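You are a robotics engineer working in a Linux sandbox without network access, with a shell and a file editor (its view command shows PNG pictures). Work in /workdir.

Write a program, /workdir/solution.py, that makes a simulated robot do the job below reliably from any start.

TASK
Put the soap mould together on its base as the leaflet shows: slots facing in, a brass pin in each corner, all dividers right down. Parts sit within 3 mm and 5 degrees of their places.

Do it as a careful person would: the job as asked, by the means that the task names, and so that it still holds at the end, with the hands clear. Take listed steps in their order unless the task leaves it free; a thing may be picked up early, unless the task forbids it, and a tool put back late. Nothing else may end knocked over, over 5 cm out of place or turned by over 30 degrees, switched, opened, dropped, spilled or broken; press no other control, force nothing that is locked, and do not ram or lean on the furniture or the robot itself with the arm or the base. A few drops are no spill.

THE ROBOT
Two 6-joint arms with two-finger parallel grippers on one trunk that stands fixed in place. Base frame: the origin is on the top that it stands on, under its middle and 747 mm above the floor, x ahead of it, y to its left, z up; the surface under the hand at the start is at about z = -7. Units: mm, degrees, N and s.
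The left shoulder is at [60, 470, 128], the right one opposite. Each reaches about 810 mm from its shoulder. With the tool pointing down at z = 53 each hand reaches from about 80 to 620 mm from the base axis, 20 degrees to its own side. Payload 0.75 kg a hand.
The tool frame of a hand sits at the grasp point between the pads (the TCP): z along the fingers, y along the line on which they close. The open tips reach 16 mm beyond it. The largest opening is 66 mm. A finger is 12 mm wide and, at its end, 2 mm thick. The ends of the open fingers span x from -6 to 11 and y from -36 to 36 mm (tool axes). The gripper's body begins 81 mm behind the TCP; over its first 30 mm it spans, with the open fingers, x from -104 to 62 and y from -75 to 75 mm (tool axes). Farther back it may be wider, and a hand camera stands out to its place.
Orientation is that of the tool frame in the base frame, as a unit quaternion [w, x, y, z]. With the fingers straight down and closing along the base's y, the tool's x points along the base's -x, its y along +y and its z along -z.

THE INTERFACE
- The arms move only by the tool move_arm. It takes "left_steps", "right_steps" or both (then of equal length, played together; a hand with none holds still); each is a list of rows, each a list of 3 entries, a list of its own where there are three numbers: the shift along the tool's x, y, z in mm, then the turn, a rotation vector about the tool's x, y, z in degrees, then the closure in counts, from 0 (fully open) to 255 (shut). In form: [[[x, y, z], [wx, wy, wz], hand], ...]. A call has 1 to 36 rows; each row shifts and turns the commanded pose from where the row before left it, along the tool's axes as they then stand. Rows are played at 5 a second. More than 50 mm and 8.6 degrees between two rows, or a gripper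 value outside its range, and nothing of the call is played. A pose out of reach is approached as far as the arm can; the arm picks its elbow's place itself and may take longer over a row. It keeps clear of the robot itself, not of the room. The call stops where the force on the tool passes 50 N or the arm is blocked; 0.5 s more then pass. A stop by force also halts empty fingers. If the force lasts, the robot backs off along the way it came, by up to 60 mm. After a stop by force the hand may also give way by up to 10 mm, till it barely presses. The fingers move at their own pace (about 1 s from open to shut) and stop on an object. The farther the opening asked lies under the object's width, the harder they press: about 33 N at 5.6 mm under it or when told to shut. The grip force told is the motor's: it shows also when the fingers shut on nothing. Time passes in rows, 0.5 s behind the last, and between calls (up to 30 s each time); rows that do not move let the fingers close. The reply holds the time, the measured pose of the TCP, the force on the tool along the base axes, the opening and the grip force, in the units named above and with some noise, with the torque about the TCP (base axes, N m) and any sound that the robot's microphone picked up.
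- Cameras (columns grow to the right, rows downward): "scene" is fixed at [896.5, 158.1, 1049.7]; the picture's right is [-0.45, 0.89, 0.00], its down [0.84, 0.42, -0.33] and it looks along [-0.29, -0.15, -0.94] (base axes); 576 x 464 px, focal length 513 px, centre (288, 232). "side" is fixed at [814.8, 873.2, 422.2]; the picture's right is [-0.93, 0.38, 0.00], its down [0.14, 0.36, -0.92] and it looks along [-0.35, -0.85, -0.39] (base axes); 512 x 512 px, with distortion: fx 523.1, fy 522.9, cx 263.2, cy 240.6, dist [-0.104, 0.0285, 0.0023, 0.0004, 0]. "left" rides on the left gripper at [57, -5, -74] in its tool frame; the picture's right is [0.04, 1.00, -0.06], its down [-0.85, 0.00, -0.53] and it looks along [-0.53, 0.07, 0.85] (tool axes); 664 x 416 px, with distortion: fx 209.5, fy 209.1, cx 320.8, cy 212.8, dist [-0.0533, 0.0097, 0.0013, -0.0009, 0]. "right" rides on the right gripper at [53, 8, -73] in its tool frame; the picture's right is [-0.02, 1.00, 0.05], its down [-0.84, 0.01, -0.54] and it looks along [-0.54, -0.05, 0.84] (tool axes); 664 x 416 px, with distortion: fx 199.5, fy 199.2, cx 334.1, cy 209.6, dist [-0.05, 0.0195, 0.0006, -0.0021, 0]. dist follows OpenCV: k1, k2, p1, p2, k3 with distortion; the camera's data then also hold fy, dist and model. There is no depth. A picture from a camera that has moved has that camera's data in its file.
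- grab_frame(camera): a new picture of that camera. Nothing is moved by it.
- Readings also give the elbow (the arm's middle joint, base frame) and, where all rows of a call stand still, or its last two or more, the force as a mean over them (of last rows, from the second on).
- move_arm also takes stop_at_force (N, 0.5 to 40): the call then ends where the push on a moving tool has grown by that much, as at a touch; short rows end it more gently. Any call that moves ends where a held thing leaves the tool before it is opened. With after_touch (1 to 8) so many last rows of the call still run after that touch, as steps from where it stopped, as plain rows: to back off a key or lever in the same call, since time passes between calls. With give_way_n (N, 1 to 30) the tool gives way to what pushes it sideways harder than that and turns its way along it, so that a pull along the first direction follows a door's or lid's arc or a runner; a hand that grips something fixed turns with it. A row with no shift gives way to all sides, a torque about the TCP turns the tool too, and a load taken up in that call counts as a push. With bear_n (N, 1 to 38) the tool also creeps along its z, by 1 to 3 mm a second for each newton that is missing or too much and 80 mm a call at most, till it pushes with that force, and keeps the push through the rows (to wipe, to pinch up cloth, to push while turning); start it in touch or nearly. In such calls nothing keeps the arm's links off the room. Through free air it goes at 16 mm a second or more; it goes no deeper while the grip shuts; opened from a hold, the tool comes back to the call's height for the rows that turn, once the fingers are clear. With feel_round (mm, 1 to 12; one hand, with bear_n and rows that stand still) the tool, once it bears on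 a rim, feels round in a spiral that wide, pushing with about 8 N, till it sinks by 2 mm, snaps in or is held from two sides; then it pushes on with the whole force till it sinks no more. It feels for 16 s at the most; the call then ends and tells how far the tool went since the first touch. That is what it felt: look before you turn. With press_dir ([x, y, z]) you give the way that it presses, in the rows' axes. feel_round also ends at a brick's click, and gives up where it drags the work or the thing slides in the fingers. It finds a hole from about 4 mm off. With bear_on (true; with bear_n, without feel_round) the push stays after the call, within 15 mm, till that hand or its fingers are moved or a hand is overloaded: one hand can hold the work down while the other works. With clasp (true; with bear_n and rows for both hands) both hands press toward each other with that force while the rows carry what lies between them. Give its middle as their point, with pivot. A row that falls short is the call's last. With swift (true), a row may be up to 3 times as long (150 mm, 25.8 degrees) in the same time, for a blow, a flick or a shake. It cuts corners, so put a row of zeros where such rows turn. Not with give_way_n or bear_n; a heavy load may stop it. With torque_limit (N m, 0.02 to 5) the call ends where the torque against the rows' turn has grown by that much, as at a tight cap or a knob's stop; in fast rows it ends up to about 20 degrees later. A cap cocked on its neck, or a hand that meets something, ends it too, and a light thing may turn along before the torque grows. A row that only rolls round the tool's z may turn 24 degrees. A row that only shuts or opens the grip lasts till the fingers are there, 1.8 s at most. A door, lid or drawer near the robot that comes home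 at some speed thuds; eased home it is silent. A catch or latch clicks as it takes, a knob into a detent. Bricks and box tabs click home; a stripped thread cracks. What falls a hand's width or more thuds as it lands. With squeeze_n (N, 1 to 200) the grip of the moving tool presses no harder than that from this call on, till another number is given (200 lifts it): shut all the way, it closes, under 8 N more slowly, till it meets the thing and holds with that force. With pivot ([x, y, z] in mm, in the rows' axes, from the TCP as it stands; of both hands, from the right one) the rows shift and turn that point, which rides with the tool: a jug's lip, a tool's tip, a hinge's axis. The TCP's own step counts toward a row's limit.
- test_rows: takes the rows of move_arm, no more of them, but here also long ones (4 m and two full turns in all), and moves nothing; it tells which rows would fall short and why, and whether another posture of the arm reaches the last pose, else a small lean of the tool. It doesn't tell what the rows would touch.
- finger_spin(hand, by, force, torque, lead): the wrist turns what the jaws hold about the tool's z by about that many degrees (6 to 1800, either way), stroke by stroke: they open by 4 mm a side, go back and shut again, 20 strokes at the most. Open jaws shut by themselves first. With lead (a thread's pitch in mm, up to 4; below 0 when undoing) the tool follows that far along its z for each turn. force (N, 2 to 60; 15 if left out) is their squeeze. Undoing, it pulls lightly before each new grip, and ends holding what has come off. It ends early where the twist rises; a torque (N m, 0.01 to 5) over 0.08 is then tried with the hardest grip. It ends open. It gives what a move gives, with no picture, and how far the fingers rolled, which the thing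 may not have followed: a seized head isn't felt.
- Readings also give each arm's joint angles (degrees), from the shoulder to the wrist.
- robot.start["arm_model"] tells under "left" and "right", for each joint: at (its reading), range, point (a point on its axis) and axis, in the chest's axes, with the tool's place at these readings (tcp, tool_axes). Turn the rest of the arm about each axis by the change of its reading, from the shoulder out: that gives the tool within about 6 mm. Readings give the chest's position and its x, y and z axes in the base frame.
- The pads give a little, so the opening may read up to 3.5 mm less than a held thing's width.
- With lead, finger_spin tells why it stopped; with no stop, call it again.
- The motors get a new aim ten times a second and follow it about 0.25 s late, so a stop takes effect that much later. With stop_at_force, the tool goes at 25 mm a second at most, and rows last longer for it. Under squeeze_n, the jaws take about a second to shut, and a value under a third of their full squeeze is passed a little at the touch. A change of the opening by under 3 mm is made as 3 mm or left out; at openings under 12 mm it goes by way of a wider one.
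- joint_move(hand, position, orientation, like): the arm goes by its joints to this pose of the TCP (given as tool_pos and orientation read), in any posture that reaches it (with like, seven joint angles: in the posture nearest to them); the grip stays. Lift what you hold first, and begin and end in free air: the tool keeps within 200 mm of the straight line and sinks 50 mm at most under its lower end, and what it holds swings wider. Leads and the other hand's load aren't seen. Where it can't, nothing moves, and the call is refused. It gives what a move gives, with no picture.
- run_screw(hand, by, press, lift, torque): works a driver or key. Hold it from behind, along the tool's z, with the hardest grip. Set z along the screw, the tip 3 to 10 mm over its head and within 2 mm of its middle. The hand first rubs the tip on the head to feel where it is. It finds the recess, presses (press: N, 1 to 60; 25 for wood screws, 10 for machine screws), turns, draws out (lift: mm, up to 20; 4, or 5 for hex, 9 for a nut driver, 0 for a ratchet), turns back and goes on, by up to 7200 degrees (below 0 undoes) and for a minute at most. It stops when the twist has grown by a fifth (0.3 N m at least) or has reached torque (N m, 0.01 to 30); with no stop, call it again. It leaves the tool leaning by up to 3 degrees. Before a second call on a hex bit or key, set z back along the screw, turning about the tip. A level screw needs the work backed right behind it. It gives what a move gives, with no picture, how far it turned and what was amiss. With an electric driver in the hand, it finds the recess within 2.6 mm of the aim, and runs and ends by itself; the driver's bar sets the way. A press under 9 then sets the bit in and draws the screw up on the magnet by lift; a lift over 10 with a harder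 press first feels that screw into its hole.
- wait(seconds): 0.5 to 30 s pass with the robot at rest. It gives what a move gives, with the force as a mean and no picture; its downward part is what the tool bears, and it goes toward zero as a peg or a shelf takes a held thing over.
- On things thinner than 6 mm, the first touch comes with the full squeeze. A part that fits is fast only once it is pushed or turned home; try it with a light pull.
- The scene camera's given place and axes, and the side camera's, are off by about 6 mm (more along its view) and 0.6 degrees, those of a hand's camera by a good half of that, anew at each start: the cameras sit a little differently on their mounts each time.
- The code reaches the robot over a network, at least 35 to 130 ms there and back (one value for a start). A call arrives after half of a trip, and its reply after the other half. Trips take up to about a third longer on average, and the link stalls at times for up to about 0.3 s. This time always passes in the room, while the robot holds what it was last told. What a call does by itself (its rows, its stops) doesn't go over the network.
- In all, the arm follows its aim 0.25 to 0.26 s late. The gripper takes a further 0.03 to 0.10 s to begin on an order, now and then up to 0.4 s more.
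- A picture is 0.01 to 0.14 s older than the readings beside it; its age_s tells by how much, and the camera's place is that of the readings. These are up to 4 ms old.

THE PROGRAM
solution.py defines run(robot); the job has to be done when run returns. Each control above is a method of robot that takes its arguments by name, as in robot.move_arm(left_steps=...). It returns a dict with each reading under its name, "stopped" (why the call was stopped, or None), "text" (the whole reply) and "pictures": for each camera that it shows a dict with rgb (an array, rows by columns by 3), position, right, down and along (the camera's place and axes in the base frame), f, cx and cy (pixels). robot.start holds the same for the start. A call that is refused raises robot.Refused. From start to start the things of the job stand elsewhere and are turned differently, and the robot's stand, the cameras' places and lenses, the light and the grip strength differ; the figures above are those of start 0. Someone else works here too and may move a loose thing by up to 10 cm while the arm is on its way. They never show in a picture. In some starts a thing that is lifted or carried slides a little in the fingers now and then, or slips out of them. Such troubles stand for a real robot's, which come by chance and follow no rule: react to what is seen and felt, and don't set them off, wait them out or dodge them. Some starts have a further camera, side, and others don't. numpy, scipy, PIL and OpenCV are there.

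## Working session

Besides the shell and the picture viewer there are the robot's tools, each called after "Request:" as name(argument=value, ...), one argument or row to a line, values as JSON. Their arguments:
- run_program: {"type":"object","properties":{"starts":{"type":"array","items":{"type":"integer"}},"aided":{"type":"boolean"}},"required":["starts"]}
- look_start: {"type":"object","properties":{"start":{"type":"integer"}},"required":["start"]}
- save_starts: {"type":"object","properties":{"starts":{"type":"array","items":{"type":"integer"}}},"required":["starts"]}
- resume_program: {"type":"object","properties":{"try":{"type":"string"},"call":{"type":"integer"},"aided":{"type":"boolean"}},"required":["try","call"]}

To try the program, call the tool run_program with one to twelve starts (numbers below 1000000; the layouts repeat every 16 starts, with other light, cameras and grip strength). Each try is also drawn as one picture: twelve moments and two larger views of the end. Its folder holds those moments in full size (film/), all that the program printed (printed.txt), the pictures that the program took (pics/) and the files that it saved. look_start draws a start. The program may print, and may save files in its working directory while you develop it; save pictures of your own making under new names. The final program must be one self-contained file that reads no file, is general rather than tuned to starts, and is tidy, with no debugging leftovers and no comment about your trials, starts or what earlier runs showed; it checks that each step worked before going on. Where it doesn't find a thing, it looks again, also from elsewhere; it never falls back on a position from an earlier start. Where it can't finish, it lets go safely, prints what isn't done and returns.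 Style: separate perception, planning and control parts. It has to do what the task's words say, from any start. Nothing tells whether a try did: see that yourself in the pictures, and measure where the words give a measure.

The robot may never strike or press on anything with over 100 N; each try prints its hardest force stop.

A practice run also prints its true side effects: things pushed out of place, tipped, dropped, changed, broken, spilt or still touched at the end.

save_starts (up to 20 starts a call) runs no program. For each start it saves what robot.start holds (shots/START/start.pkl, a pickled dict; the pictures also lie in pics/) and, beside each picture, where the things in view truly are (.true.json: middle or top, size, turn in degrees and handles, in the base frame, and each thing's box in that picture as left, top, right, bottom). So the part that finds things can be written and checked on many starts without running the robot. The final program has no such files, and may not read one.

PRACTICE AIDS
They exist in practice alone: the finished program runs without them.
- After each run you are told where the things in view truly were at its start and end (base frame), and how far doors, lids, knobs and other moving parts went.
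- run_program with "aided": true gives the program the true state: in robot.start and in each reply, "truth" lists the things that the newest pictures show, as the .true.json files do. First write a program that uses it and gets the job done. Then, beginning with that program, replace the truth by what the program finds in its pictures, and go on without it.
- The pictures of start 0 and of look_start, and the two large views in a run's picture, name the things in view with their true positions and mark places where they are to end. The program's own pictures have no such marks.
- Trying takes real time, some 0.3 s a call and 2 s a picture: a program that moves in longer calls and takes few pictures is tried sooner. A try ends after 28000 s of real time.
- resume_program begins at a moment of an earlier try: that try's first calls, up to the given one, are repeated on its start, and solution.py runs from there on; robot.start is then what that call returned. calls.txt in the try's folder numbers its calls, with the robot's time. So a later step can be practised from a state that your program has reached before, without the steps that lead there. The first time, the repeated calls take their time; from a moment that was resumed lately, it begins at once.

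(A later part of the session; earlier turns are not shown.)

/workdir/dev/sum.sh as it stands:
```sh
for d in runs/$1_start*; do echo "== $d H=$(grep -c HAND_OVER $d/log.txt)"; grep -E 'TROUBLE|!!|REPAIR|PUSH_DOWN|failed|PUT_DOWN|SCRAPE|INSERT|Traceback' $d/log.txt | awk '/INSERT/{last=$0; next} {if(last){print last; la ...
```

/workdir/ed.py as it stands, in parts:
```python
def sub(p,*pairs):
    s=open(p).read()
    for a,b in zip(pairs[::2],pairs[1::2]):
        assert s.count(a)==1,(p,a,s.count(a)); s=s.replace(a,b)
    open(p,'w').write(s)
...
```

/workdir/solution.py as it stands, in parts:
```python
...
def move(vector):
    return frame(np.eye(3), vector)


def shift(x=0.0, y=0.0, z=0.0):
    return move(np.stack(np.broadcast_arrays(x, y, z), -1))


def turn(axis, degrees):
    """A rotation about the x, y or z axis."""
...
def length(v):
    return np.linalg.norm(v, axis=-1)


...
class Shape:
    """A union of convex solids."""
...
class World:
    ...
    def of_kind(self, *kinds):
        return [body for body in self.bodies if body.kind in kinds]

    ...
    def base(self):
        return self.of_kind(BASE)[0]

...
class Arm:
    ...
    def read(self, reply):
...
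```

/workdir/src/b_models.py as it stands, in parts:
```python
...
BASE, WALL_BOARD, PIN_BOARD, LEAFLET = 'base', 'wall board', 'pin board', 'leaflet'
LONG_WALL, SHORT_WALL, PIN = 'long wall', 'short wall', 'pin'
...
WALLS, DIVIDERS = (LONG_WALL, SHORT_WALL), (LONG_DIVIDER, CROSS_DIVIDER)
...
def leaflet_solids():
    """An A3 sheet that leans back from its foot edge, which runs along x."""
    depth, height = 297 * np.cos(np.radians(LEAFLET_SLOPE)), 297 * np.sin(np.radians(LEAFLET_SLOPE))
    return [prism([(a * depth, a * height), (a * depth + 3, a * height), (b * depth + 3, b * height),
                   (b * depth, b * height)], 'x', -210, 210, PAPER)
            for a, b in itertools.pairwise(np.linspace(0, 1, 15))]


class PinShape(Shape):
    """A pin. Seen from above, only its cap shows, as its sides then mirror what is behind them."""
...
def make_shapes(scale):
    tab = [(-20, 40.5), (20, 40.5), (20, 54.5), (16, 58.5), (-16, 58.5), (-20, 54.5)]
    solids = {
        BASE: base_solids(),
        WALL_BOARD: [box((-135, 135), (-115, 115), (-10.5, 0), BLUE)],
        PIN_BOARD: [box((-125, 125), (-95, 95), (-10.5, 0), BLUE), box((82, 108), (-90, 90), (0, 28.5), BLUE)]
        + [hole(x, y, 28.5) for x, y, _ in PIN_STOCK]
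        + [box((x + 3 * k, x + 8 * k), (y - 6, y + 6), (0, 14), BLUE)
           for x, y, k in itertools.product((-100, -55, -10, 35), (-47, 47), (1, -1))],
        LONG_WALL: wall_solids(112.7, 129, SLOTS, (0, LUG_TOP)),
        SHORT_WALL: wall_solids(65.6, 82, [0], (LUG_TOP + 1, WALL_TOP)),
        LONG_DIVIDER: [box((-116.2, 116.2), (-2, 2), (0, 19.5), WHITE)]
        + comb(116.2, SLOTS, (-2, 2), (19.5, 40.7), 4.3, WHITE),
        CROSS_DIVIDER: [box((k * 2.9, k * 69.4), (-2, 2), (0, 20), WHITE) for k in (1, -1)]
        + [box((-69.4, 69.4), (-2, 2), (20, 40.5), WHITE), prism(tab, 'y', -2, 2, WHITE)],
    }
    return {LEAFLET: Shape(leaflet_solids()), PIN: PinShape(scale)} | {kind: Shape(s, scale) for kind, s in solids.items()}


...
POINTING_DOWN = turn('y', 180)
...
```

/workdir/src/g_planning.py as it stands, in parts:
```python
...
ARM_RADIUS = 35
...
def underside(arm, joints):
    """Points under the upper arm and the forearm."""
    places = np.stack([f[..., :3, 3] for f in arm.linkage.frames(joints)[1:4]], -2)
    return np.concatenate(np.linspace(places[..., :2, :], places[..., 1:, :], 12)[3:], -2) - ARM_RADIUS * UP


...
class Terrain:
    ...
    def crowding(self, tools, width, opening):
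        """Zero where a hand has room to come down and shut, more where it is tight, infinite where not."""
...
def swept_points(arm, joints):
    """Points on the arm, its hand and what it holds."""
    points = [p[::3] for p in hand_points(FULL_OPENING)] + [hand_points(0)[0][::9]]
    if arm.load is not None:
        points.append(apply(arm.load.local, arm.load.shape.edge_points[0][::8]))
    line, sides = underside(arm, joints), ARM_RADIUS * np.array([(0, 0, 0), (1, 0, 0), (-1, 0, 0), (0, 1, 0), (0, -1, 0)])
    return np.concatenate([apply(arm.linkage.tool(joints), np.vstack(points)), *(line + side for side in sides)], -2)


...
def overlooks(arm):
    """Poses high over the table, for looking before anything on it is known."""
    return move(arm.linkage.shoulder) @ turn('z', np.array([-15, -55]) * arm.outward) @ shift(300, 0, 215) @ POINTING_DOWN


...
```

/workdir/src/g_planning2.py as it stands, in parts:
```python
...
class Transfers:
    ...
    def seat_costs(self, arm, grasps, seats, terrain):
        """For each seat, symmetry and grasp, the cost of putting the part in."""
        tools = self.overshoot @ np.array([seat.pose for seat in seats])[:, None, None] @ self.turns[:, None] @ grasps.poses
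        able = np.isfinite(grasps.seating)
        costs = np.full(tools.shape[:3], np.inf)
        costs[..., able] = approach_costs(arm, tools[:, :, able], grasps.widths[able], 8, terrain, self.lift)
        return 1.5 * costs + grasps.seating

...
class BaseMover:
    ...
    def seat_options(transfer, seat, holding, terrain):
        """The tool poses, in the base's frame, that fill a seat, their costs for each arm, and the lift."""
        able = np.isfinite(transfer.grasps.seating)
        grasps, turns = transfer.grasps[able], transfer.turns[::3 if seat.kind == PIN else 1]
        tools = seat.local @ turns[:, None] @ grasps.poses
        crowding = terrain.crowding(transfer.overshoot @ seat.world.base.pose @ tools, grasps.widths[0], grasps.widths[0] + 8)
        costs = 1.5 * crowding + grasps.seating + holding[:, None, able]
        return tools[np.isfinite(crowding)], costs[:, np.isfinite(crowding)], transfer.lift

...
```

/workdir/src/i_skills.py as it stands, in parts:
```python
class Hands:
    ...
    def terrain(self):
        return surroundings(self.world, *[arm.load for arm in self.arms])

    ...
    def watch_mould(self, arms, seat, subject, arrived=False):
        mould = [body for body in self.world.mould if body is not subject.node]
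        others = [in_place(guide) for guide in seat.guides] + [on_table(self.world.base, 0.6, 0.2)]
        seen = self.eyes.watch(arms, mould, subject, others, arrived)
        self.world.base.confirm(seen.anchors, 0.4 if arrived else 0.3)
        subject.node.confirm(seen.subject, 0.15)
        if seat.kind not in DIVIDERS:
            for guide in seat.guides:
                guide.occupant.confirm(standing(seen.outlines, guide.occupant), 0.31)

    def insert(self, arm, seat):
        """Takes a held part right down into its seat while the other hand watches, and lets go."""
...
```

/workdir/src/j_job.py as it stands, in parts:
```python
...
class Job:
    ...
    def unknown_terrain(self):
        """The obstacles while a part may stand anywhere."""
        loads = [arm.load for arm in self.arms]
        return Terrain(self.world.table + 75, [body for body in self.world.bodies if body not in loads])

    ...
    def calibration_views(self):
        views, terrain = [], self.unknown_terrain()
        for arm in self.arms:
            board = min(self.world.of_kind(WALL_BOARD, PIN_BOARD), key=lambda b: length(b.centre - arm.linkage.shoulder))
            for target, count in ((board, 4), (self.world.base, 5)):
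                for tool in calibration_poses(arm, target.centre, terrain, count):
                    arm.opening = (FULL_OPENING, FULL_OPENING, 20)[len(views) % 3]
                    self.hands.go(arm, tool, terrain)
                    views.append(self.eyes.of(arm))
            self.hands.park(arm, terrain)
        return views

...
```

View /workdir/v/a.png

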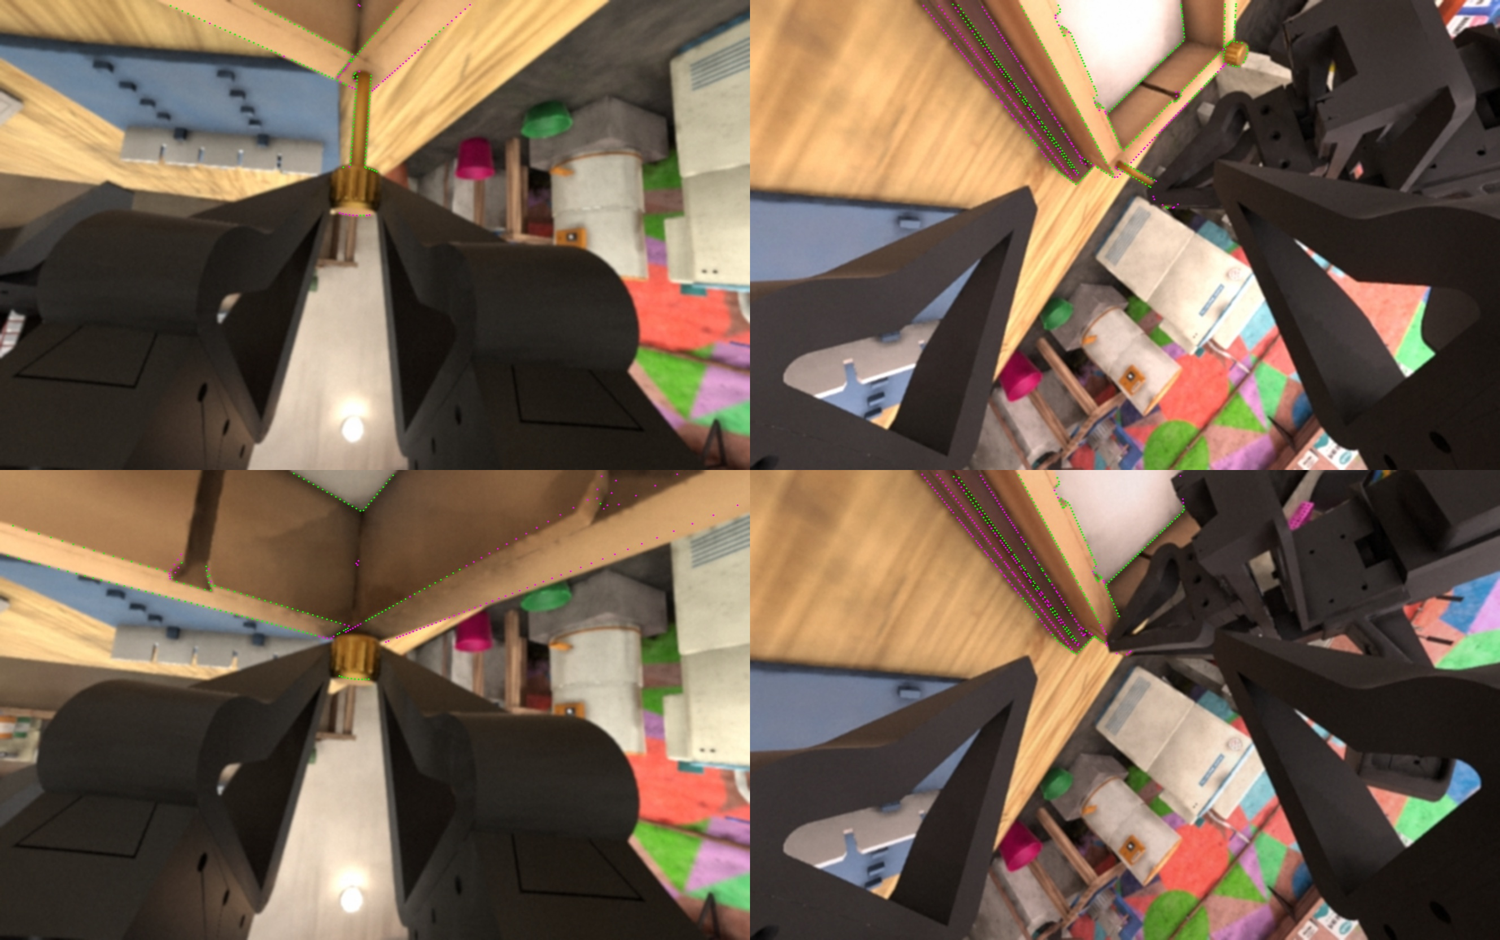

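```bash
cd /workdir && cat > /tmp/e1.py <<'EOF'
import sys; sys.path.insert(0,'/workdir')
from ed import *
sub('src/i_skills.py',"        if seat.kind not in DIVIDERS:\n            for guide","        if seat.kind == SHORT_WALL or (seat.kind == PIN and arrived):\n            for guide")
sub('src/b_models.py',"    return {LEAFLET: Shape(leaflet_solids()), PIN: PinShape(scale)} | {kind: Shape(s, scale) for kind, s in solids.items()}",
"    shapes = {kind: Shape(pieces, scale) for kind, pieces in solids.items()}\n    return {LEAFLET: Shape(leaflet_solids()), PIN: PinShape(scale), **shapes}")
sub('src/g_planning.py',"    line, sides = underside(arm, joints), ARM_RADIUS * np.array([(0, 0, 0), (1, 0, 0), (-1, 0, 0), (0, 1, 0), (0, -1, 0)])",
"    line = underside(arm, joints)\n    sides = ARM_RADIUS * np.array([(0, 0, 0), (1, 0, 0), (-1, 0, 0), (0, 1, 0), (0, -1, 0)])",
"    return move(arm.linkage.shoulder) @ turn('z', np.array([-15, -55]) * arm.outward) @ shift(300, 0, 215) @ POINTING_DOWN",
"    swings = turn('z', np.array([-15, -55]) * arm.outward)\n    return move(arm.linkage.shoulder) @ swings @ shift(300, 0, 215) @ POINTING_DOWN")
sub('src/g_planning2.py',"        tools = self.overshoot @ np.array([seat.pose for seat in seats])[:, None, None] @ self.turns[:, None] @ grasps.poses",
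"        places = np.array([seat.pose for seat in seats])\n        tools = self.overshoot @ places[:, None, None] @ self.turns[:, None] @ grasps.poses",
"        crowding = terrain.crowding(transfer.overshoot @ seat.world.base.pose @ tools, grasps.widths[0], grasps.widths[0] + 8)",
"        width = grasps.widths[0]\n        crowding = terrain.crowding(transfer.overshoot @ seat.world.base.pose @ tools, width, width + 8)")
sub('src/j_job.py',"""        views, terrain = [], self.unknown_terrain()
        for arm in self.arms:
            board = min(self.world.of_kind(WALL_BOARD, PIN_BOARD), key=lambda b: length(b.centre - arm.linkage.shoulder))""",
"""        views, terrain, boards = [], self.unknown_terrain(), self.world.of_kind(WALL_BOARD, PIN_BOARD)
        for arm in self.arms:
            board = min(boards, key=lambda board: length(board.centre - arm.linkage.shoulder))""")
EOF
python /tmp/e1.py && python build.py dev/z_trace.py && awk 'length > 120 {print FILENAME": "FNR}' src/*.py; python -c "import ast;ast.parse(open('solution.py').read())"; free -m
```

```text
               total        used        free      shared  buff/cache   available
Mem:            3984         350        3684          13         148        3634
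Swap:              0           0           0
```

Request:
run_program(
  starts=[32,34,37,38,41,42,45,59],
)

```text
start 32: the program ran to its end; ended at 1725 s after 899 calls; force stops 0; side effects: none; picture: runs/026_start32/film.png
truly, at the start (base frame, mm): soap mould base middle [542.0, -18.0, 15.0], turned 31.0 degrees; long mould wall middle [552.0, -437.0, 31.0], turned 19.0 degrees; short mould wall middle [503.0, -290.0, 31.0], turned 19.0 degrees; long mould wall middle [535.0, -388.0, 31.0], turned 19.0 degrees; short mould wall middle [486.0, -242.0, 31.0], turned 19.0 degrees; long divider middle [519.0, -339.0, 28.0], turned 19.0 degrees; cross divider middle [324.0, 297.0, 38.0], turned -87.0 degrees; brass corner pin middle [598.0, 223.0, 0.0], turned 166.0 degrees; cross divider middle [390.0, 293.0, 38.0], turned -86.0 degrees; brass corner pin middle [553.0, 277.0, 44.0], turned 94.0 degrees; cross divider middle [438.0, 297.0, 38.0], turned -86.0 degrees; brass corner pin middle [549.0, 331.0, 44.0], turned 94.0 degrees; cross divider middle [487.0, 300.0, 38.0], turned -86.0 degrees; brass corner pin middle [515.0, 438.0, 0.0], turned 137.0 degrees; soap mould leaflet middle [203.0, -33.0, 126.0], turned 104.0 degrees; divider board middle [449.0, 297.0, 15.0], turned 94.0 degrees
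truly, at the end (base frame, mm): soap mould base middle [499.0, -12.0, 15.0], turned 47.0 degrees; long mould wall middle [558.0, -66.0, 53.0], turned 47.0 degrees; short mould wall middle [410.0, -107.0, 53.0], turned -43.0 degrees; long mould wall middle [440.0, 42.0, 53.0], turned -133.0 degrees; short mould wall middle [588.0, 83.0, 53.0], turned 137.0 degrees; long divider middle [499.0, -12.0, 56.0], turned -133.0 degrees; cross divider middle [517.0, 6.0, 66.0], turned -43.0 degrees; brass corner pin middle [646.0, 29.0, 56.0], turned -10.0 degrees; cross divider middle [548.0, 41.0, 66.0], turned -43.0 degrees; brass corner pin middle [352.0, -53.0, 56.0], turned 147.0 degrees; cross divider middle [450.0, -65.0, 66.0], turned 138.0 degrees; brass corner pin middle [529.0, 137.0, 56.0], turned -65.0 degrees; cross divider middle [483.0, -30.0, 66.0], turned -43.0 degrees; brass corner pin middle [469.0, -161.0, 56.0], turned 35.0 degrees; divider board middle [448.0, 297.0, 15.0], turned 94.0 degrees; mould wall board middle [519.0, -339.0, 7.0], turned 109.0 degrees
The mould is assembled.

start 34: the program ran to its end; ended at 1137 s after 509 calls; force stops 0; side effects: none; picture: runs/026_start34/film.png
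truly, at the start (base frame, mm): soap mould base middle [494.0, -83.0, 21.0], turned -103.0 degrees; long mould wall middle [441.0, -486.0, 37.0], turned -12.0 degrees; short mould wall middle [474.0, -335.0, 37.0], turned -12.0 degrees; long mould wall middle [452.0, -436.0, 37.0], turned -12.0 degrees; short mould wall middle [485.0, -285.0, 37.0], turned -12.0 degrees; long divider middle [463.0, -386.0, 34.0], turned -12.0 degrees; cross divider middle [438.0, 257.0, 44.0], turned -108.0 degrees; brass corner pin middle [564.0, 111.0, 16.0], turned 131.0 degrees; cross divider middle [472.0, 258.0, 44.0], turned -105.0 degrees; brass corner pin middle [626.0, 168.0, 50.0], turned 72.0 degrees; cross divider middle [529.0, 227.0, 44.0], turned -108.0 degrees; brass corner pin middle [619.0, 243.0, 19.0], turned -17.0 degrees; cross divider middle [582.0, 213.0, 44.0], turned -115.0 degrees; brass corner pin middle [629.0, 300.0, 16.0], turned 165.0 degrees; soap mould leaflet middle [182.0, 5.0, 132.0], turned 71.0 degrees; mould wall board middle [463.0, -386.0, 13.0], turned 78.0 degrees
truly, at the end (base frame, mm): soap mould base middle [494.0, -84.0, 21.0], turned -103.0 degrees; long mould wall middle [571.0, -101.0, 59.0], turned 77.0 degrees; short mould wall middle [523.0, 43.0, 59.0], turned 167.0 degrees; long mould wall middle [416.0, -66.0, 59.0], turned -103.0 degrees; short mould wall middle [464.0, -210.0, 59.0], turned -13.0 degrees; long divider middle [463.0, -386.0, 34.0], turned -12.0 degrees; cross divider middle [437.0, 258.0, 44.0], turned -108.0 degrees; brass corner pin middle [542.0, -227.0, 62.0], turned -120.0 degrees; cross divider middle [471.0, 259.0, 44.0], turned -105.0 degrees; brass corner pin middle [446.0, 60.0, 62.0],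 turned 6.0 degrees; cross divider middle [224.0, 311.0, 31.0], turned 30.0 degrees; brass corner pin middle [620.0, 243.0, 19.0], turned -17.0 degrees; cross divider middle [581.0, 213.0, 44.0], turned -115.0 degrees; brass corner pin middle [600.0, 25.0, 62.0], turned 35.0 degrees; mould wall board middle [463.0, -386.0, 13.0], turned 78.0 degrees
Giving up: no pin can be reached.
Not done: a pin is not in its place; a long divider is not in its place; a cross divider is not in its place; a cross divider is not in its place; a cross divider is not in its place; a cross divider is not in its place

start 37: the program ran to its end; ended at 1451 s after 809 calls; force stops 0; side effects: none; picture: runs/026_start37/film.png
truly, at the start (base frame, mm): soap mould base middle [487.0, 46.0, 15.0], turned 7.0 degrees; long mould wall middle [471.0, -345.0, 30.0], turned 11.0 degrees; short mould wall middle [445.0, -207.0, 30.0], turned 11.0 degrees; long mould wall middle [462.0, -299.0, 30.0], turned 11.0 degrees; short mould wall middle [436.0, -161.0, 30.0], turned 11.0 degrees; long divider middle [454.0, -253.0, 28.0], turned 11.0 degrees; cross divider middle [377.0, 343.0, 37.0], turned 83.0 degrees; brass corner pin middle [540.0, 217.0, 12.0], turned 51.0 degrees; cross divider middle [437.0, 332.0, 37.0], turned 65.0 degrees; brass corner pin middle [572.0, 280.0, 42.0], turned 83.0 degrees; cross divider middle [485.0, 314.0, 37.0], turned -96.0 degrees; brass corner pin middle [555.0, 327.0, 14.0], turned -9.0 degrees; cross divider middle [515.0, 312.0, 37.0], turned -97.0 degrees; brass corner pin middle [532.0, 394.0, 12.0], turned 13.0 degrees; soap mould leaflet middle [177.0, -1.0, 129.0], turned 90.0 degrees; mould wall board middle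 [454.0, -253.0, 9.0], turned 101.0 degrees
truly, at the end (base frame, mm): soap mould base middle [451.0, 55.0, 15.0], turned 24.0 degrees; long mould wall middle [481.0, -12.0, 51.0], turned 24.0 degrees; short mould wall middle [559.0, 102.0, 51.0], turned 114.0 degrees; long mould wall middle [422.0, 120.0, 51.0], turned -156.0 degrees; short mould wall middle [343.0, 6.0, 51.0], turned -66.0 degrees; long divider middle [451.0, 54.0, 53.0], turned 24.0 degrees; cross divider middle [471.0, 64.0, 62.0], turned -66.0 degrees; brass corner pin middle [530.0, 168.0, 53.0], turned 168.0 degrees; cross divider middle [513.0, 81.0, 62.0], turned -66.0 degrees; brass corner pin middle [314.0, 73.0, 53.0], turned -138.0 degrees; cross divider middle [431.0, 45.0, 62.0], turned -66.0 degrees; brass corner pin middle [589.0, 36.0, 53.0], turned -71.0 degrees; cross divider middle [391.0, 27.0, 62.0], turned 114.0 degrees; brass corner pin middle [372.0, -60.0, 53.0], turned 2.0 degrees; divider board middle [483.0, 315.0, 15.0], turned 83.0 degrees
The mould is assembled.

start 38: the program ran to its end; ended at 1379 s after 612 calls; force stops 0; side effects: none; picture: runs/026_start38/film.png
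truly, at the start (base frame, mm): soap mould base middle [507.0, -58.0, 13.0], turned 60.0 degrees; long mould wall middle [434.0, -461.0, 28.0], turned -13.0 degrees; short mould wall middle [467.0, -319.0, 28.0], turned 168.0 degrees; long mould wall middle [445.0, -414.0, 28.0], turned -13.0 degrees; short mould wall middle [478.0, -272.0, 28.0], turned -13.0 degrees; long divider middle [456.0, -366.0, 26.0], turned -13.0 degrees; cross divider middle [418.0, 258.0, 35.0], turned -102.0 degrees; brass corner pin middle [642.0, 111.0, 0.0], turned 133.0 degrees; cross divider middle [476.0, 246.0, 35.0], turned -100.0 degrees; brass corner pin middle [620.0, 194.0, 41.0], turned 79.0 degrees; cross divider middle [503.0, 244.0, 35.0], turned -101.0 degrees; brass corner pin middle [630.0, 243.0, 41.0], turned 79.0 degrees; cross divider middle [566.0, 229.0, 35.0], turned -101.0 degrees; brass corner pin middle [601.0, 324.0, 6.0], turned 130.0 degrees; soap mould leaflet middle [159.0, -53.0, 126.0], turned 81.0 degrees; mould wall board middle [456.0, -366.0, 6.0], turned 77.0 degrees
truly, at the end (base frame, mm): soap mould base middle [507.0, -58.0, 13.0], turned 60.0 degrees; long mould wall middle [434.0, -461.0, 28.0], turned -13.0 degrees; short mould wall middle [467.0, -319.0, 28.0], turned 168.0 degrees; long mould wall middle [265.0, -350.0, 16.0], turned 90.0 degrees; short mould wall middle [478.0, -272.0, 28.0], turned -13.0 degrees; long divider middle [456.0, -366.0, 26.0], turned -13.0 degrees; cross divider middle [418.0, 258.0, 35.0], turned -102.0 degrees; brass corner pin middle [642.0, 111.0, 0.0], turned 133.0 degrees; cross divider middle [476.0, 246.0, 35.0], turned -100.0 degrees; brass corner pin middle [620.0, 194.0, 41.0], turned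 79.0 degrees; cross divider middle [503.0, 244.0, 35.0], turned -101.0 degrees; brass corner pin middle [630.0, 243.0, 41.0], turned 79.0 degrees; cross divider middle [566.0, 229.0, 35.0], turned -101.0 degrees; brass corner pin middle [601.0, 324.0, 6.0], turned 130.0 degrees; mould wall board middle [456.0, -366.0, 6.0], turned 77.0 degrees
Giving up: the base is not seen where it should be.
Not done: a long wall is not in its place; a long wall is not in its place; a short wall is not in its place; a short wall is not in its place; a pin is not in its place; a pin is not in its place; a pin is not in its place; a pin is not in its place; a long divider is not in its place; a cross divider is not in its place; a cross divider is not in its place; a cross divider is not in its place; a cross divider is not in its place

start 41: the program ran to its end; ended at 989 s after 467 calls; force stops 0; side effects: none; picture: runs/026_start41/film.png
truly, at the start (base frame, mm): soap mould base middle [448.0, 0.0, 15.0], turned 87.0 degrees; long mould wall middle [435.0, -391.0, 29.0], turned -7.0 degrees; short mould wall middle [442.0, -253.0, 29.0], turned -6.0 degrees; long mould wall middle [432.0, -344.0, 29.0], turned -6.0 degrees; short mould wall middle [447.0, -207.0, 29.0], turned -6.0 degrees; long divider middle [437.0, -304.0, 27.0], turned -13.0 degrees; cross divider middle [417.0, 338.0, 35.0], turned -102.0 degrees; brass corner pin middle [704.0, 217.0, 1.0], turned 160.0 degrees; cross divider middle [452.0, 326.0, 35.0], turned -114.0 degrees; brass corner pin middle [601.0, 244.0, 41.0], turned 34.0 degrees; cross divider middle [509.0, 294.0, 35.0], turned 75.0 degrees; brass corner pin middle [592.0, 286.0, 13.0], turned 160.0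 degrees; cross divider middle [551.0, 282.0, 35.0], turned 75.0 degrees; brass corner pin middle [624.0, 337.0, 41.0], turned 75.0 degrees; soap mould leaflet middle [187.0, -29.0, 128.0], turned 86.0 degrees; mould wall board middle [437.0, -298.0, 8.0], turned 84.0 degrees
truly, at the end (base frame, mm): soap mould base middle [430.0, 23.0, 15.0], turned 72.0 degrees; long mould wall middle [498.0, 2.0, 49.0], turned 72.0 degrees; short mould wall middle [465.0, 134.0, 49.0], turned 163.0 degrees; long mould wall middle [362.0, 45.0, 49.0], turned -108.0 degrees; short mould wall middle [395.0, -88.0, 49.0], turned -18.0 degrees; long divider middle [437.0, -304.0, 27.0], turned -13.0 degrees; cross divider middle [417.0, 338.0, 35.0], turned -102.0 degrees; brass corner pin middle [328.0, -66.0, 52.0], turned 168.0 degrees; cross divider middle [452.0, 326.0, 35.0], turned -114.0 degrees; brass corner pin middle [533.0, 112.0, 52.0], turned -8.0 degrees; cross divider middle [509.0, 294.0, 35.0], turned 75.0 degrees; brass corner pin middle [592.0, 286.0, 13.0], turned 160.0 degrees; cross divider middle [551.0, 282.0, 35.0], turned 75.0 degrees; brass corner pin middle [397.0, 155.0, 52.0], turned -118.0 degrees; mould wall board middle [437.0, -298.0, 8.0], turned 84.0 degrees
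Giving up: no pin can be reached.
Not done: a pin is not in its place; a long divider is not in its place; a cross divider is not in its place; a cross divider is not in its place; a cross divider is not in its place; a cross divider is not in its place

start 42: the program ran to its end; ended at 1352 s after 754 calls; force stops 0; side effects: sm side0 is still touched; picture: runs/026_start42/film.png
truly, at the start (base frame, mm): soap mould base middle [500.0, -179.0, 17.0], turned -111.0 degrees; long mould wall middle [360.0, -539.0, 31.0], turned -15.0 degrees; short mould wall middle [397.0, -407.0, 31.0], turned -16.0 degrees; long mould wall middle [373.0, -495.0, 31.0], turned -16.0 degrees; short mould wall middle [410.0, -363.0, 31.0], turned -16.0 degrees; long divider middle [385.0, -451.0, 29.0], turned -16.0 degrees; cross divider middle [427.0, 107.0, 38.0], turned 91.0 degrees; brass corner pin middle [614.0, 39.0, 43.0], turned 91.0 degrees; cross divider middle [470.0, 108.0, 38.0], turned 91.0 degrees; brass corner pin middle [613.0, 86.0, 43.0], turned 91.0 degrees; cross divider middle [513.0, 108.0, 38.0], turned 91.0 degrees; brass corner pin middle [612.0, 134.0, 43.0], turned 91.0 degrees; cross divider middle [553.0, 105.0, 38.0], turned 91.0 degrees; brass corner pin middle [566.0, 136.0, 37.0], turned -30.0 degrees; mould wall board middle [385.0, -451.0, 10.0], turned 74.0 degrees; soap mould leaflet middle [180.0, -60.0, 131.0], turned 75.0 degrees
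truly, at the end (base frame, mm): soap mould base middle [500.0, -179.0, 17.0], turned -111.0 degrees; long mould wall middle [290.0, 624.0, 172.0], turned 27.0 degrees; short mould wall middle [397.0, -407.0, 31.0], turned -16.0 degrees; long mould wall middle [435.0, -153.0, 51.0], turned -111.0 degrees; short mould wall middle [410.0, -363.0, 31.0], turned -15.0 degrees; long divider middle [385.0, -451.0, 29.0], turned -16.0 degrees; cross divider middle [427.0, 107.0, 38.0], turned 91.0 degrees; brass corner pin middle [614.0, 39.0, 43.0], turned 91.0 degrees; cross divider middle [470.0, 108.0, 38.0], turned 91.0 degrees; brass corner pin middle [613.0, 86.0, 43.0], turned 91.0 degrees; cross divider middle [513.0, 108.0, 38.0], turned 91.0 degrees; brass corner pin middle [612.0, 134.0, 43.0], turned 91.0 degrees; cross divider middle [553.0, 105.0, 38.0], turned 91.0 degrees; brass corner pin middle [566.0, 136.0, 37.0], turned -30.0 degrees; mould wall board middle [385.0, -451.0, 10.0], turned 74.0 degrees
Giving up: the long wall is not seen where it should be.
Not done: a long wall is not in its place; a short wall is not in its place; a short wall is not in its place; a pin is not in its place; a pin is not in its place; a pin is not in its place; a pin is not in its place; a long divider is not in its place; a cross divider is not in its place; a cross divider is not in its place; a cross divider is not in its place; a cross divider is not in its place

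start 45: the program ran to its end; ended at 1031 s after 480 calls; force stops 0; side effects: none; picture: runs/026_start45/film.png
truly, at the start (base frame, mm): soap mould base middle [511.0, -71.0, 16.0], turned -23.0 degrees; long mould wall middle [446.0, -449.0, 31.0], turned -8.0 degrees; short mould wall middle [466.0, -302.0, 31.0], turned -8.0 degrees; long mould wall middle [453.0, -400.0, 31.0], turned -8.0 degrees; short mould wall middle [472.0, -253.0, 31.0], turned -7.0 degrees; long divider middle [459.0, -351.0, 29.0], turned -8.0 degrees; cross divider middle [439.0, 230.0, 38.0], turned -84.0 degrees; brass corner pin middle [545.0, 107.0, 7.0], turned -136.0 degrees; cross divider middle [479.0, 227.0, 38.0], turned -91.0 degrees; brass corner pin middle [649.0, 190.0, 44.0], turned 102.0 degrees; cross divider middle [511.0, 227.0, 38.0], turned -89.0 degrees; brass corner pin middle [633.0, 251.0, 44.0], turned 129.0 degrees; cross divider middle [572.0, 225.0, 38.0], turned 111.0 degrees; brass corner pin middle [634.0, 302.0, 44.0], turned 89.0 degrees; soap mould leaflet middle [178.0, 20.0, 128.0], turned 78.0 degrees; divider board middle [536.0, 226.0, 16.0], turned 89.0 degrees
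truly, at the end (base frame, mm): soap mould base middle [479.0, -90.0, 16.0], turned -9.0 degrees; long mould wall middle [492.0, -15.0, 53.0], turned 171.0 degrees; short mould wall middle [356.0, -69.0, 53.0], turned -99.0 degrees; long mould wall middle [467.0, -166.0, 53.0], turned -9.0 degrees; short mould wall middle [603.0, -111.0, 53.0], turned 81.0 degrees; long divider middle [459.0, -351.0, 29.0], turned -8.0 degrees; cross divider middle [438.0, 230.0, 38.0], turned -84.0 degrees; brass corner pin middle [344.0, -146.0, 56.0], turned 128.0 degrees; cross divider middle [479.0, 227.0, 38.0], turned -91.0 degrees; brass corner pin middle [709.0, 190.0, 2.0], turned 86.0 degrees; cross divider middle [510.0, 227.0, 38.0], turned -89.0 degrees; brass corner pin middle [616.0, -35.0, 56.0], turned 160.0 degrees; cross divider middle [572.0, 225.0, 38.0], turned 111.0 degrees; brass corner pin middle [368.0, 6.0, 56.0], turned 43.0 degrees; mould wall board middle [459.0, -351.0, 9.0], turned 82.0 degrees
Giving up: no pin can be reached.
Not done: a pin is not in its place; a long divider is not in its place; a cross divider is not in its place; a cross divider is not in its place; a cross divider is not in its place; a cross divider is not in its place

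start 59: the program ran to its end; ended at 1569 s after 660 calls; force stops 0; side effects: none; picture: runs/026_start59/film.png
truly, at the start (base frame, mm): soap mould base middle [495.0, -72.0, 18.0], turned 0.0 degrees; long mould wall middle [506.0, -453.0, 32.0], turned 6.0 degrees; short mould wall middle [491.0, -317.0, 32.0], turned 6.0 degrees; long mould wall middle [501.0, -408.0, 32.0], turned 6.0 degrees; short mould wall middle [487.0, -271.0, 32.0], turned 6.0 degrees; long divider middle [489.0, -376.0, 30.0], turned 6.0 degrees; cross divider middle [442.0, 220.0, 38.0], turned -97.0 degrees; brass corner pin middle [631.0, 99.0, 12.0], turned -54.0 degrees; cross divider middle [485.0, 215.0, 38.0], turned -97.0 degrees; brass corner pin middle [624.0, 176.0, 44.0], turned 83.0 degrees; cross divider middle [527.0, 210.0, 38.0], turned -97.0 degrees; brass corner pin middle [630.0, 221.0, 44.0], turned 158.0 degrees; cross divider middle [550.0, 219.0, 38.0], turned 81.0 degrees; brass corner pin middle [616.0, 264.0, 16.0], turned 164.0 degrees; soap mould leaflet middle [193.0, -84.0, 131.0], turned 79.0 degrees; divider board middle [537.0, 209.0, 18.0], turned 83.0 degrees
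truly, at the end (base frame, mm): soap mould base middle [458.0, -63.0, 18.0], turned -11.0 degrees; long mould wall middle [471.0, 5.0, 52.0], turned 169.0 degrees; short mould wall middle [571.0, -86.0, 52.0], turned 79.0 degrees; long mould wall middle [444.0, -133.0, 52.0], turned -11.0 degrees; short mould wall middle [344.0, -42.0, 52.0], turned -101.0 degrees; long divider middle [489.0, -376.0, 30.0], turned 6.0 degrees; cross divider middle [441.0, 221.0, 38.0], turned -97.0 degrees; brass corner pin middle [584.0, -17.0, 54.0], turned 34.0 degrees; cross divider middle [483.0, 216.0, 38.0], turned -97.0 degrees; brass corner pin middle [331.0, -111.0, 54.0], turned -38.0 degrees; cross divider middle [526.0, 211.0, 38.0], turned -97.0 degrees; brass corner pin middle [358.0, 27.0, 54.0], turned 49.0 degrees; cross divider middle [549.0, 220.0, 38.0], turned 81.0 degrees; brass corner pin middle [615.0, 265.0, 16.0], turned 164.0 degrees; mould wall board middle [496.0, -362.0, 11.0], turned 96.0 degrees
Giving up: no pin is seen.
Not done: a pin is not in its place; a long divider is not in its place; a cross divider is not in its place; a cross divider is not in its place; a cross divider is not in its place; a cross divider is not in its place
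```

```bash
cd /workdir; bash dev/sum.sh 026
```

```text
== runs/026_start32 H=11
 225   467  INSERT left seat(short wall -121,0)
 239   489     failed
 384   724  INSERT right seat(pin 121,74)
 424   793  PUT_DOWN left [239.0 402.9 -4.0]/60/83
 477   896  INSERT left seat(pin -121,74)
 487   916    TROUBLE the left arm cannot go straight there
 522  1006   TROUBLE the left arm cannot go straight there
 542  1076   TROUBLE the left arm cannot go straight there
 572  1154  INSERT left seat(pin -121,74)
 622  1237   TROUBLE the long divider is not seen where it should be
 633  1272  PUT_DOWN right [220.0 -390.0 -6.6]/-60/0
 899  1725 END cpu 258 lw[0.2 0.8 0.3] lw[1.2 0.7 0.6] sw[0.6 0.6 0.6] sw[0.7 0.3 0.2] pp[0.6 1.4 0.0] pp[1.4 0.4 0.0] pp[0.4 0.3 0.0] pp[0.5 0.5 0.0] ld[1.1 1.1 0.5] cd[1.0 1.2 0.6] cd[1.8 0.0 0.3] cd[1.1 0.5 0.4] cd[1.4 1.0 0.6]
== runs/026_start34 H=2
  76   243     TROUBLE the long wall is not between the fingers
  98   290  INSERT right seat(long wall 0,74)
 122   332    TROUBLE the long wall is not seen where it should be
 404   832  INSERT right seat(pin -121,-74)
 445   906 PUT_DOWN left [220.0 310.0 -2.3]/30/0
 454   928   TROUBLE no pin can be reached
 468   974   TROUBLE no pin can be reached
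 480  1020   TROUBLE no pin can be reached
 494  1076   TROUBLE no pin can be reached
 507  1120   TROUBLE no pin can be reached
 509  1136 END cpu 279 lw[0.9 0.1 0.3] lw[0.9 0.0 0.8] sw[0.0 0.0 0.0] sw[0.7 -0.0 0.4] pp[0.6 0.4 0.0] pp- pp[0.7 0.4 0.0] pp[0.1 -0.1 0.0] ld- cd- cd- cd- cd-
== runs/026_start37 H=4
 377   734  INSERT right seat(pin 121,74)
 392   757     failed
 401   765     failed
 452   842 PUT_DOWN left [220.0 310.0 -2.6]/30/0
 487   914  INSERT right seat(pin -121,74)
 502   936     failed
 514   947     failed
 739  1294  INSERT left seat(cross divider -68,0)
 744  1310    TROUBLE the cross divider has turned in the fingers
 809  1451 END cpu 222 lw[0.2 0.9 0.2] lw[0.7 0.5 0.7] sw[0.7 0.3 0.6] sw[0.3 0.3 0.4] pp[0.3 0.3 0.0] pp[0.9 0.6 0.0] pp[0.1 1.2 0.0] pp[0.8 0.4 0.0] ld[0.5 0.8 0.1] cd[1.4 0.5 0.3] cd[0.6 0.3 0.1] cd[0.6 0.5 0.1] cd[0.5 0.6 0.1]
== runs/026_start38 H=2
  92   331   TROUBLE the base is not seen where it should be
 197   615    TROUBLE the long wall is not seen where it should be
 251   785  INSERT right seat(long wall 0,74)
 273   812     failed
 283   819     failed
 299   835    SCRAPE
 311   847    SCRAPE
 323   858    SCRAPE
 332   867     failed
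 349   885     failed
 352   888   TROUBLE the long wall does not go in
 371   950  INSERT right seat(long wall 0,74)
 398  1000    SCRAPE
 410  1018    SCRAPE
 422  1036    SCRAPE
 431  1047     failed
 447  1069    SCRAPE
 459  1086    SCRAPE
 471  1102    SCRAPE
 480  1114     failed
 495  1134    SCRAPE
 507  1151    SCRAPE
 519  1168    SCRAPE
 528  1179     failed
 548  1202     failed
 551  1206   TROUBLE the long wall does not go in
 596  1329  INSERT right seat(long wall 0,74)
 600  1341   TROUBLE the base is not seen where it should be
 600  1341 PUT_DOWN right [260.0 -350.0 -9.0]/90/0
 612  1379 END cpu 352 lw- lw- sw- sw- pp- pp- pp- pp- ld- cd- cd- cd- cd-
== runs/026_start41 H=4
  69   191  INSERT right seat(long wall 0,-74)
  86   216    SCRAPE
  89   221    SCRAPE
 111   264   TROUBLE the left arm cannot go straight there
 299   593  INSERT left seat(pin -121,74)
 333   645   TROUBLE no pin can be reached
 389   771  INSERT left seat(pin 121,-74)
 423   824   TROUBLE no pin can be reached
 433   859   TROUBLE no pin can be reached
 444   899   TROUBLE no pin can be reached
 455   938   TROUBLE no pin can be reached
 466   977   TROUBLE no pin can be reached
 467   988 END cpu 249 lw[0.5 0.0 0.4] lw[0.3 0.0 0.3] sw[0.3 0.0 0.3] sw[0.0 -0.0 0.0] pp[0.8 2.1 0.0] pp[0.1 0.4 0.0] pp[0.3 0.7 0.0] pp- ld- cd- cd- cd- cd-
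== runs/026_start42 H=2
  67   225    TROUBLE the long wall is not seen where it should be
  87   280  INSERT right seat(long wall 0,74)
 109   321    TROUBLE the long wall is not seen where it should be
 131   374  INSERT right seat(long wall 0,-74)
 164   425    SCRAPE
 176   442    SCRAPE
 188   459    SCRAPE
 197   470     failed
 224   504    SCRAPE
 236   521    SCRAPE
 248   538    SCRAPE
 257   549     failed
 272   569    SCRAPE
 284   586    SCRAPE
 296   604    SCRAPE
 305   615     failed
 308   618    TROUBLE the long wall has turned in the fingers
 321   660  INSERT right seat(long wall 0,-74)
 350   710    SCRAPE
 362   727    SCRAPE
 374   744    SCRAPE
 383   755     failed
 407   787    SCRAPE
 419   804    SCRAPE
 431   821    SCRAPE
 440   832     failed
 470   869    SCRAPE
 482   886    SCRAPE
 494   902    SCRAPE
 503   914     failed
 518   933    SCRAPE
 530   950    SCRAPE
 542   966    SCRAPE
 551   977     failed
 554   980   TROUBLE the long wall does not go in
 565  1018  INSERT right seat(long wall 0,-74)
 587  1060    SCRAPE
 599  1077    SCRAPE
 611  1094    SCRAPE
 620  1106     failed
 640  1131    SCRAPE
 652  1147    SCRAPE
 664  1165    SCRAPE
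 673  1176     failed
 692  1199     failed
 715  1226     failed
 718  1230   TROUBLE the long wall does not go in
 750  1328   TROUBLE the long wall is not seen where it should be
 754  1352 END cpu 492 lw- lw[0.3 -0.1 0.6] sw- sw- pp- pp- pp- pp- ld- cd- cd- cd- cd-
== runs/026_start45 H=1
  71   198    !! stopped in row 9 (right hand): the held thing left the tool; the commanded pose is now the measured one
  71   198    TROUBLE the right arm stopped: stopped in row 9 (right hand): the held thing left the tool; the commanded pose is no
  92   250  INSERT right seat(long wall 0,-74)
 128   308    !! stopped in row 9 (right hand): the held thing left the tool; the commanded pose is now the measured one
 128   308    TROUBLE the right arm stopped: stopped in row 9 (right hand): the held thing left the tool; the commanded pose is no
 380   744  INSERT left seat(pin 121,74)
 422   815    TROUBLE the pin is not seen where it should be
 433   849   TROUBLE no pin can be reached
 448   905   TROUBLE no pin can be reached
 462   959   TROUBLE no pin can be reached
 479  1021   TROUBLE no pin can be reached
 480  1031 END cpu 219 lw[0.8 0.1 0.3] lw[0.7 0.0 0.4] sw[0.3 0.0 0.3] sw[0.0 -0.0 0.0] pp[0.6 -0.0 0.0] pp[1.0 -0.4 0.0] pp- pp[0.9 1.0 0.0] ld- cd- cd- cd- cd-
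== runs/026_start59 H=3
 104   335 PUT_DOWN left [249.1 193.2 4.8]/150/83
 294   681  INSERT right seat(short wall 121,0)
 312   716     failed
 449   924  INSERT left seat(pin 121,74)
 491   983  TROUBLE no pin is seen
 530  1115  TROUBLE no pin is seen
 570  1257  TROUBLE no pin is seen
 616  1412  TROUBLE no pin is seen
 658  1552  TROUBLE no pin is seen
 660  1569 END cpu 314 lw[0.3 0.0 0.3] lw[0.6 0.0 0.6] sw[0.5 -0.0 0.1] sw[0.0 0.0 0.0] pp[0.6 -0.1 0.0] pp[0.5 0.1 0.0] pp- pp[0.4 0.2 0.0] ld- cd- cd- cd- cd-
```

```bash
cd /workdir && grep -v ' \. aim' runs/026_start38/log.txt | head -60 | cut -c1-330; ls runs/026_start38 | grep -v '^[so][0-9]' | head -50
```

```text
   0     0 SURVEY
  49   142  FIND_MISSING 
  49   142  o001 missing ['pin']
  49   142   known: wb(453,-366,-2;0) pb(532,237,12;0) bb(524,-121,12;0) ll(181,-47,123;0) lw(444,-414,26;0) sw(467,-319,27;0) lw(433,-462,26;1) sw(476,-271,27;0) cd(566,231,34;1) cd(419,261,35;1) cd(504,247,34;0) cd(477,248,35;1) ld(454,-366,24;1) pp(620,196,39;2) pp(631,244,39;1) pp(603,327,3;70)
  51   176 TAKE_STOCK
  54   180  FOLLOW_STANDS 
  54   180    moved ev 0.91 0.67 0.25
  60   203  FIND_MISSING 
  60   203  o002 missing ['pin']
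  67   221  FIND_MISSING 
  67   221  o003 missing ['pin']
  74   246  FIND_MISSING 
  74   246  o004 missing ['pin']
  81   270  FIND_MISSING 
  81   270  o005 missing ['pin']
  90   308  FIND_MISSING 
  90   308  o006 missing ['pin']
  90   308   known: wb(453,-366,-2;0) pb(532,237,12;0) bb(524,-121,12;0) lw(443,-414,27;0) sw(465,-318,27;0) lw(432,-461,26;0) sw(476,-271,27;0) cd(566,231,35;0) cd(418,261,34;0) cd(504,246,34;0) cd(477,248,35;0) ld(454,-366,24;0) pp(620,195,40;3) pp(631,244,40;1) pp(602,326,3;68) ll(181,-46,123;0)
  90   308 MAKE_READY
  90   308  BEST_POSE
  90   308    home [524.2 -121.4 24.1]/150/0 target [485.4 -121.4 24.1]/161/0 [23.2 20.0]
  90   308  DRAG_BASE right [136.8 -20.1 15.5]/90/180 [486.3 -120.8 24.1]/162/0
  92   331   o007 ev 0.15 0.34 d [-0.5 -3.0 -0.0 -0.0 -0.0 0.3] r 1
  92   331   TROUBLE the base is not seen where it should be
  94   336 TAKE_STOCK
  97   343  FOLLOW_STANDS 
  97   343    moved ev 0.92 0.69 0.22
 104   365  FIND_MISSING 
 104   365  o008 missing ['pin']
 114   399  FIND_MISSING 
 114   399  o009 missing ['pin']
 123   431  FIND_MISSING 
 123   431  o010 missing ['pin']
 130   455  FIND_MISSING 
 130   455  o011 missing ['pin']
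 140   494  FIND_MISSING 
 140   494  o012 missing ['pin']
 140   494   known: wb(453,-366,-2;0) pb(532,237,12;0) bb(524,-124,12;0) lw(442,-412,27;0) sw(465,-318,27;0) lw(431,-460,27;0) sw(476,-271,28;0) cd(566,231,35;0) cd(418,261,34;0) cd(504,246,34;0) cd(477,248,35;0) ld(454,-365,25;0) pp(620,195,40;4) pp(631,244,40;1) pp(602,326,4;68) ll(182,-45,123;0)
 140   494 MAKE_READY
 140   494  BEST_POSE
 140   494    home [524.2 -121.4 24.1]/150/0 target [485.4 -111.7 24.1]/166/0 [22.9 19.6]
 140   494  DRAG_BASE left [115.8 -89.4 17.0]/-0/160 [485.8 -112.7 24.1]/166/0
 143   522   o013 ev 0.24 0.49 d [-1.7 2.3 0.0 0.0 0.0 -0.7] r 1
 152   535   o014 ev 0.38 0.59 d [-0.3 -0.2 0.0 0.0 0.0 0.0] r 2
 152   535  DRAG_BASE left [122.2 -89.4 14.6]/180/160 [485.3 -113.3 24.1]/166/0
 154   543   o015 ev 0.37 0.53 d [-0.3 0.3 0.0 -0.0 0.0 -0.0] r 1
 163   556   o016 ev 0.41 0.66 d [0.5 0.3 0.0 -0.0 0.0 0.2] r 1
 163   556  DRAG_BASE left [122.2 -89.4 14.6]/180/160 [485.7 -113.0 24.1]/166/0
 165   559   o017 ev 0.36 0.51 d [-0.9 -0.5 0.0 -0.0 0.0 -0.3] r 1
 172   569   o018 ev 0.41 0.66 d [1.1 0.7 0.0 -0.0 0.0 0.3] r 1
 172   569  DRAG_BASE left [122.2 -89.4 14.6]/180/160 [485.8 -112.9 24.1]/166/0
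 174   572   o019 ev 0.36 0.52 d [-1.0 -0.7 0.0 -0.0 0.0 -0.2] r 1
 183   585   o020 ev 0.41 0.66 d [0.8 0.3 0.0 -0.0 0.0 0.2] r 1
 183   585  DRAG_BASE left [122.2 -89.4 14.6]/180/160 [485.6 -113.0 24.1]/166/0
 185   588   o021 ev 0.36 0.52 d [-0.7 -0.3 0.0 -0.0 0.0 -0.2] r 1
 193   600   o022 ev 0.39 0.64 d [0.8 0.2 0.0 -0.0 0.0 0.2] r 1
 193   600   base [522.0 -121.9 24.1]/150/0
 193   600 FETCH long wall
 193   600  PICK cost 0.0
 193   600   PICK right long wall@[431.3 -459.5 26.7] g(pad[0.0 0.0 31.3] z[0.0 0.0 -1.0] x[-1.0 0.0 -0.0] w16.2)
before104.pkl
before114.pkl
before123.pkl
before130.pkl
before140.pkl
before208.pkl
before215.pkl
before223.pkl
before230.pkl
before239.pkl
before364.pkl
before371.pkl
before49.pkl
before564.pkl
before60.pkl
before67.pkl
before74.pkl
before81.pkl
before90.pkl
calls.txt
film
film.png
job140.pkl
job193.pkl
job199.pkl
job239.pkl
job251.pkl
job354.pkl
job371.pkl
job51.pkl
job553.pkl
job564.pkl
job580.pkl
job596.pkl
job90.pkl
job94.pkl
joints.pkl
log.txt
pics
printed.txt
solution.py
views104.pkl
views114.pkl
views123.pkl
views130.pkl
views140.pkl
views208.pkl
views215.pkl
views223.pkl
views230.pkl
```

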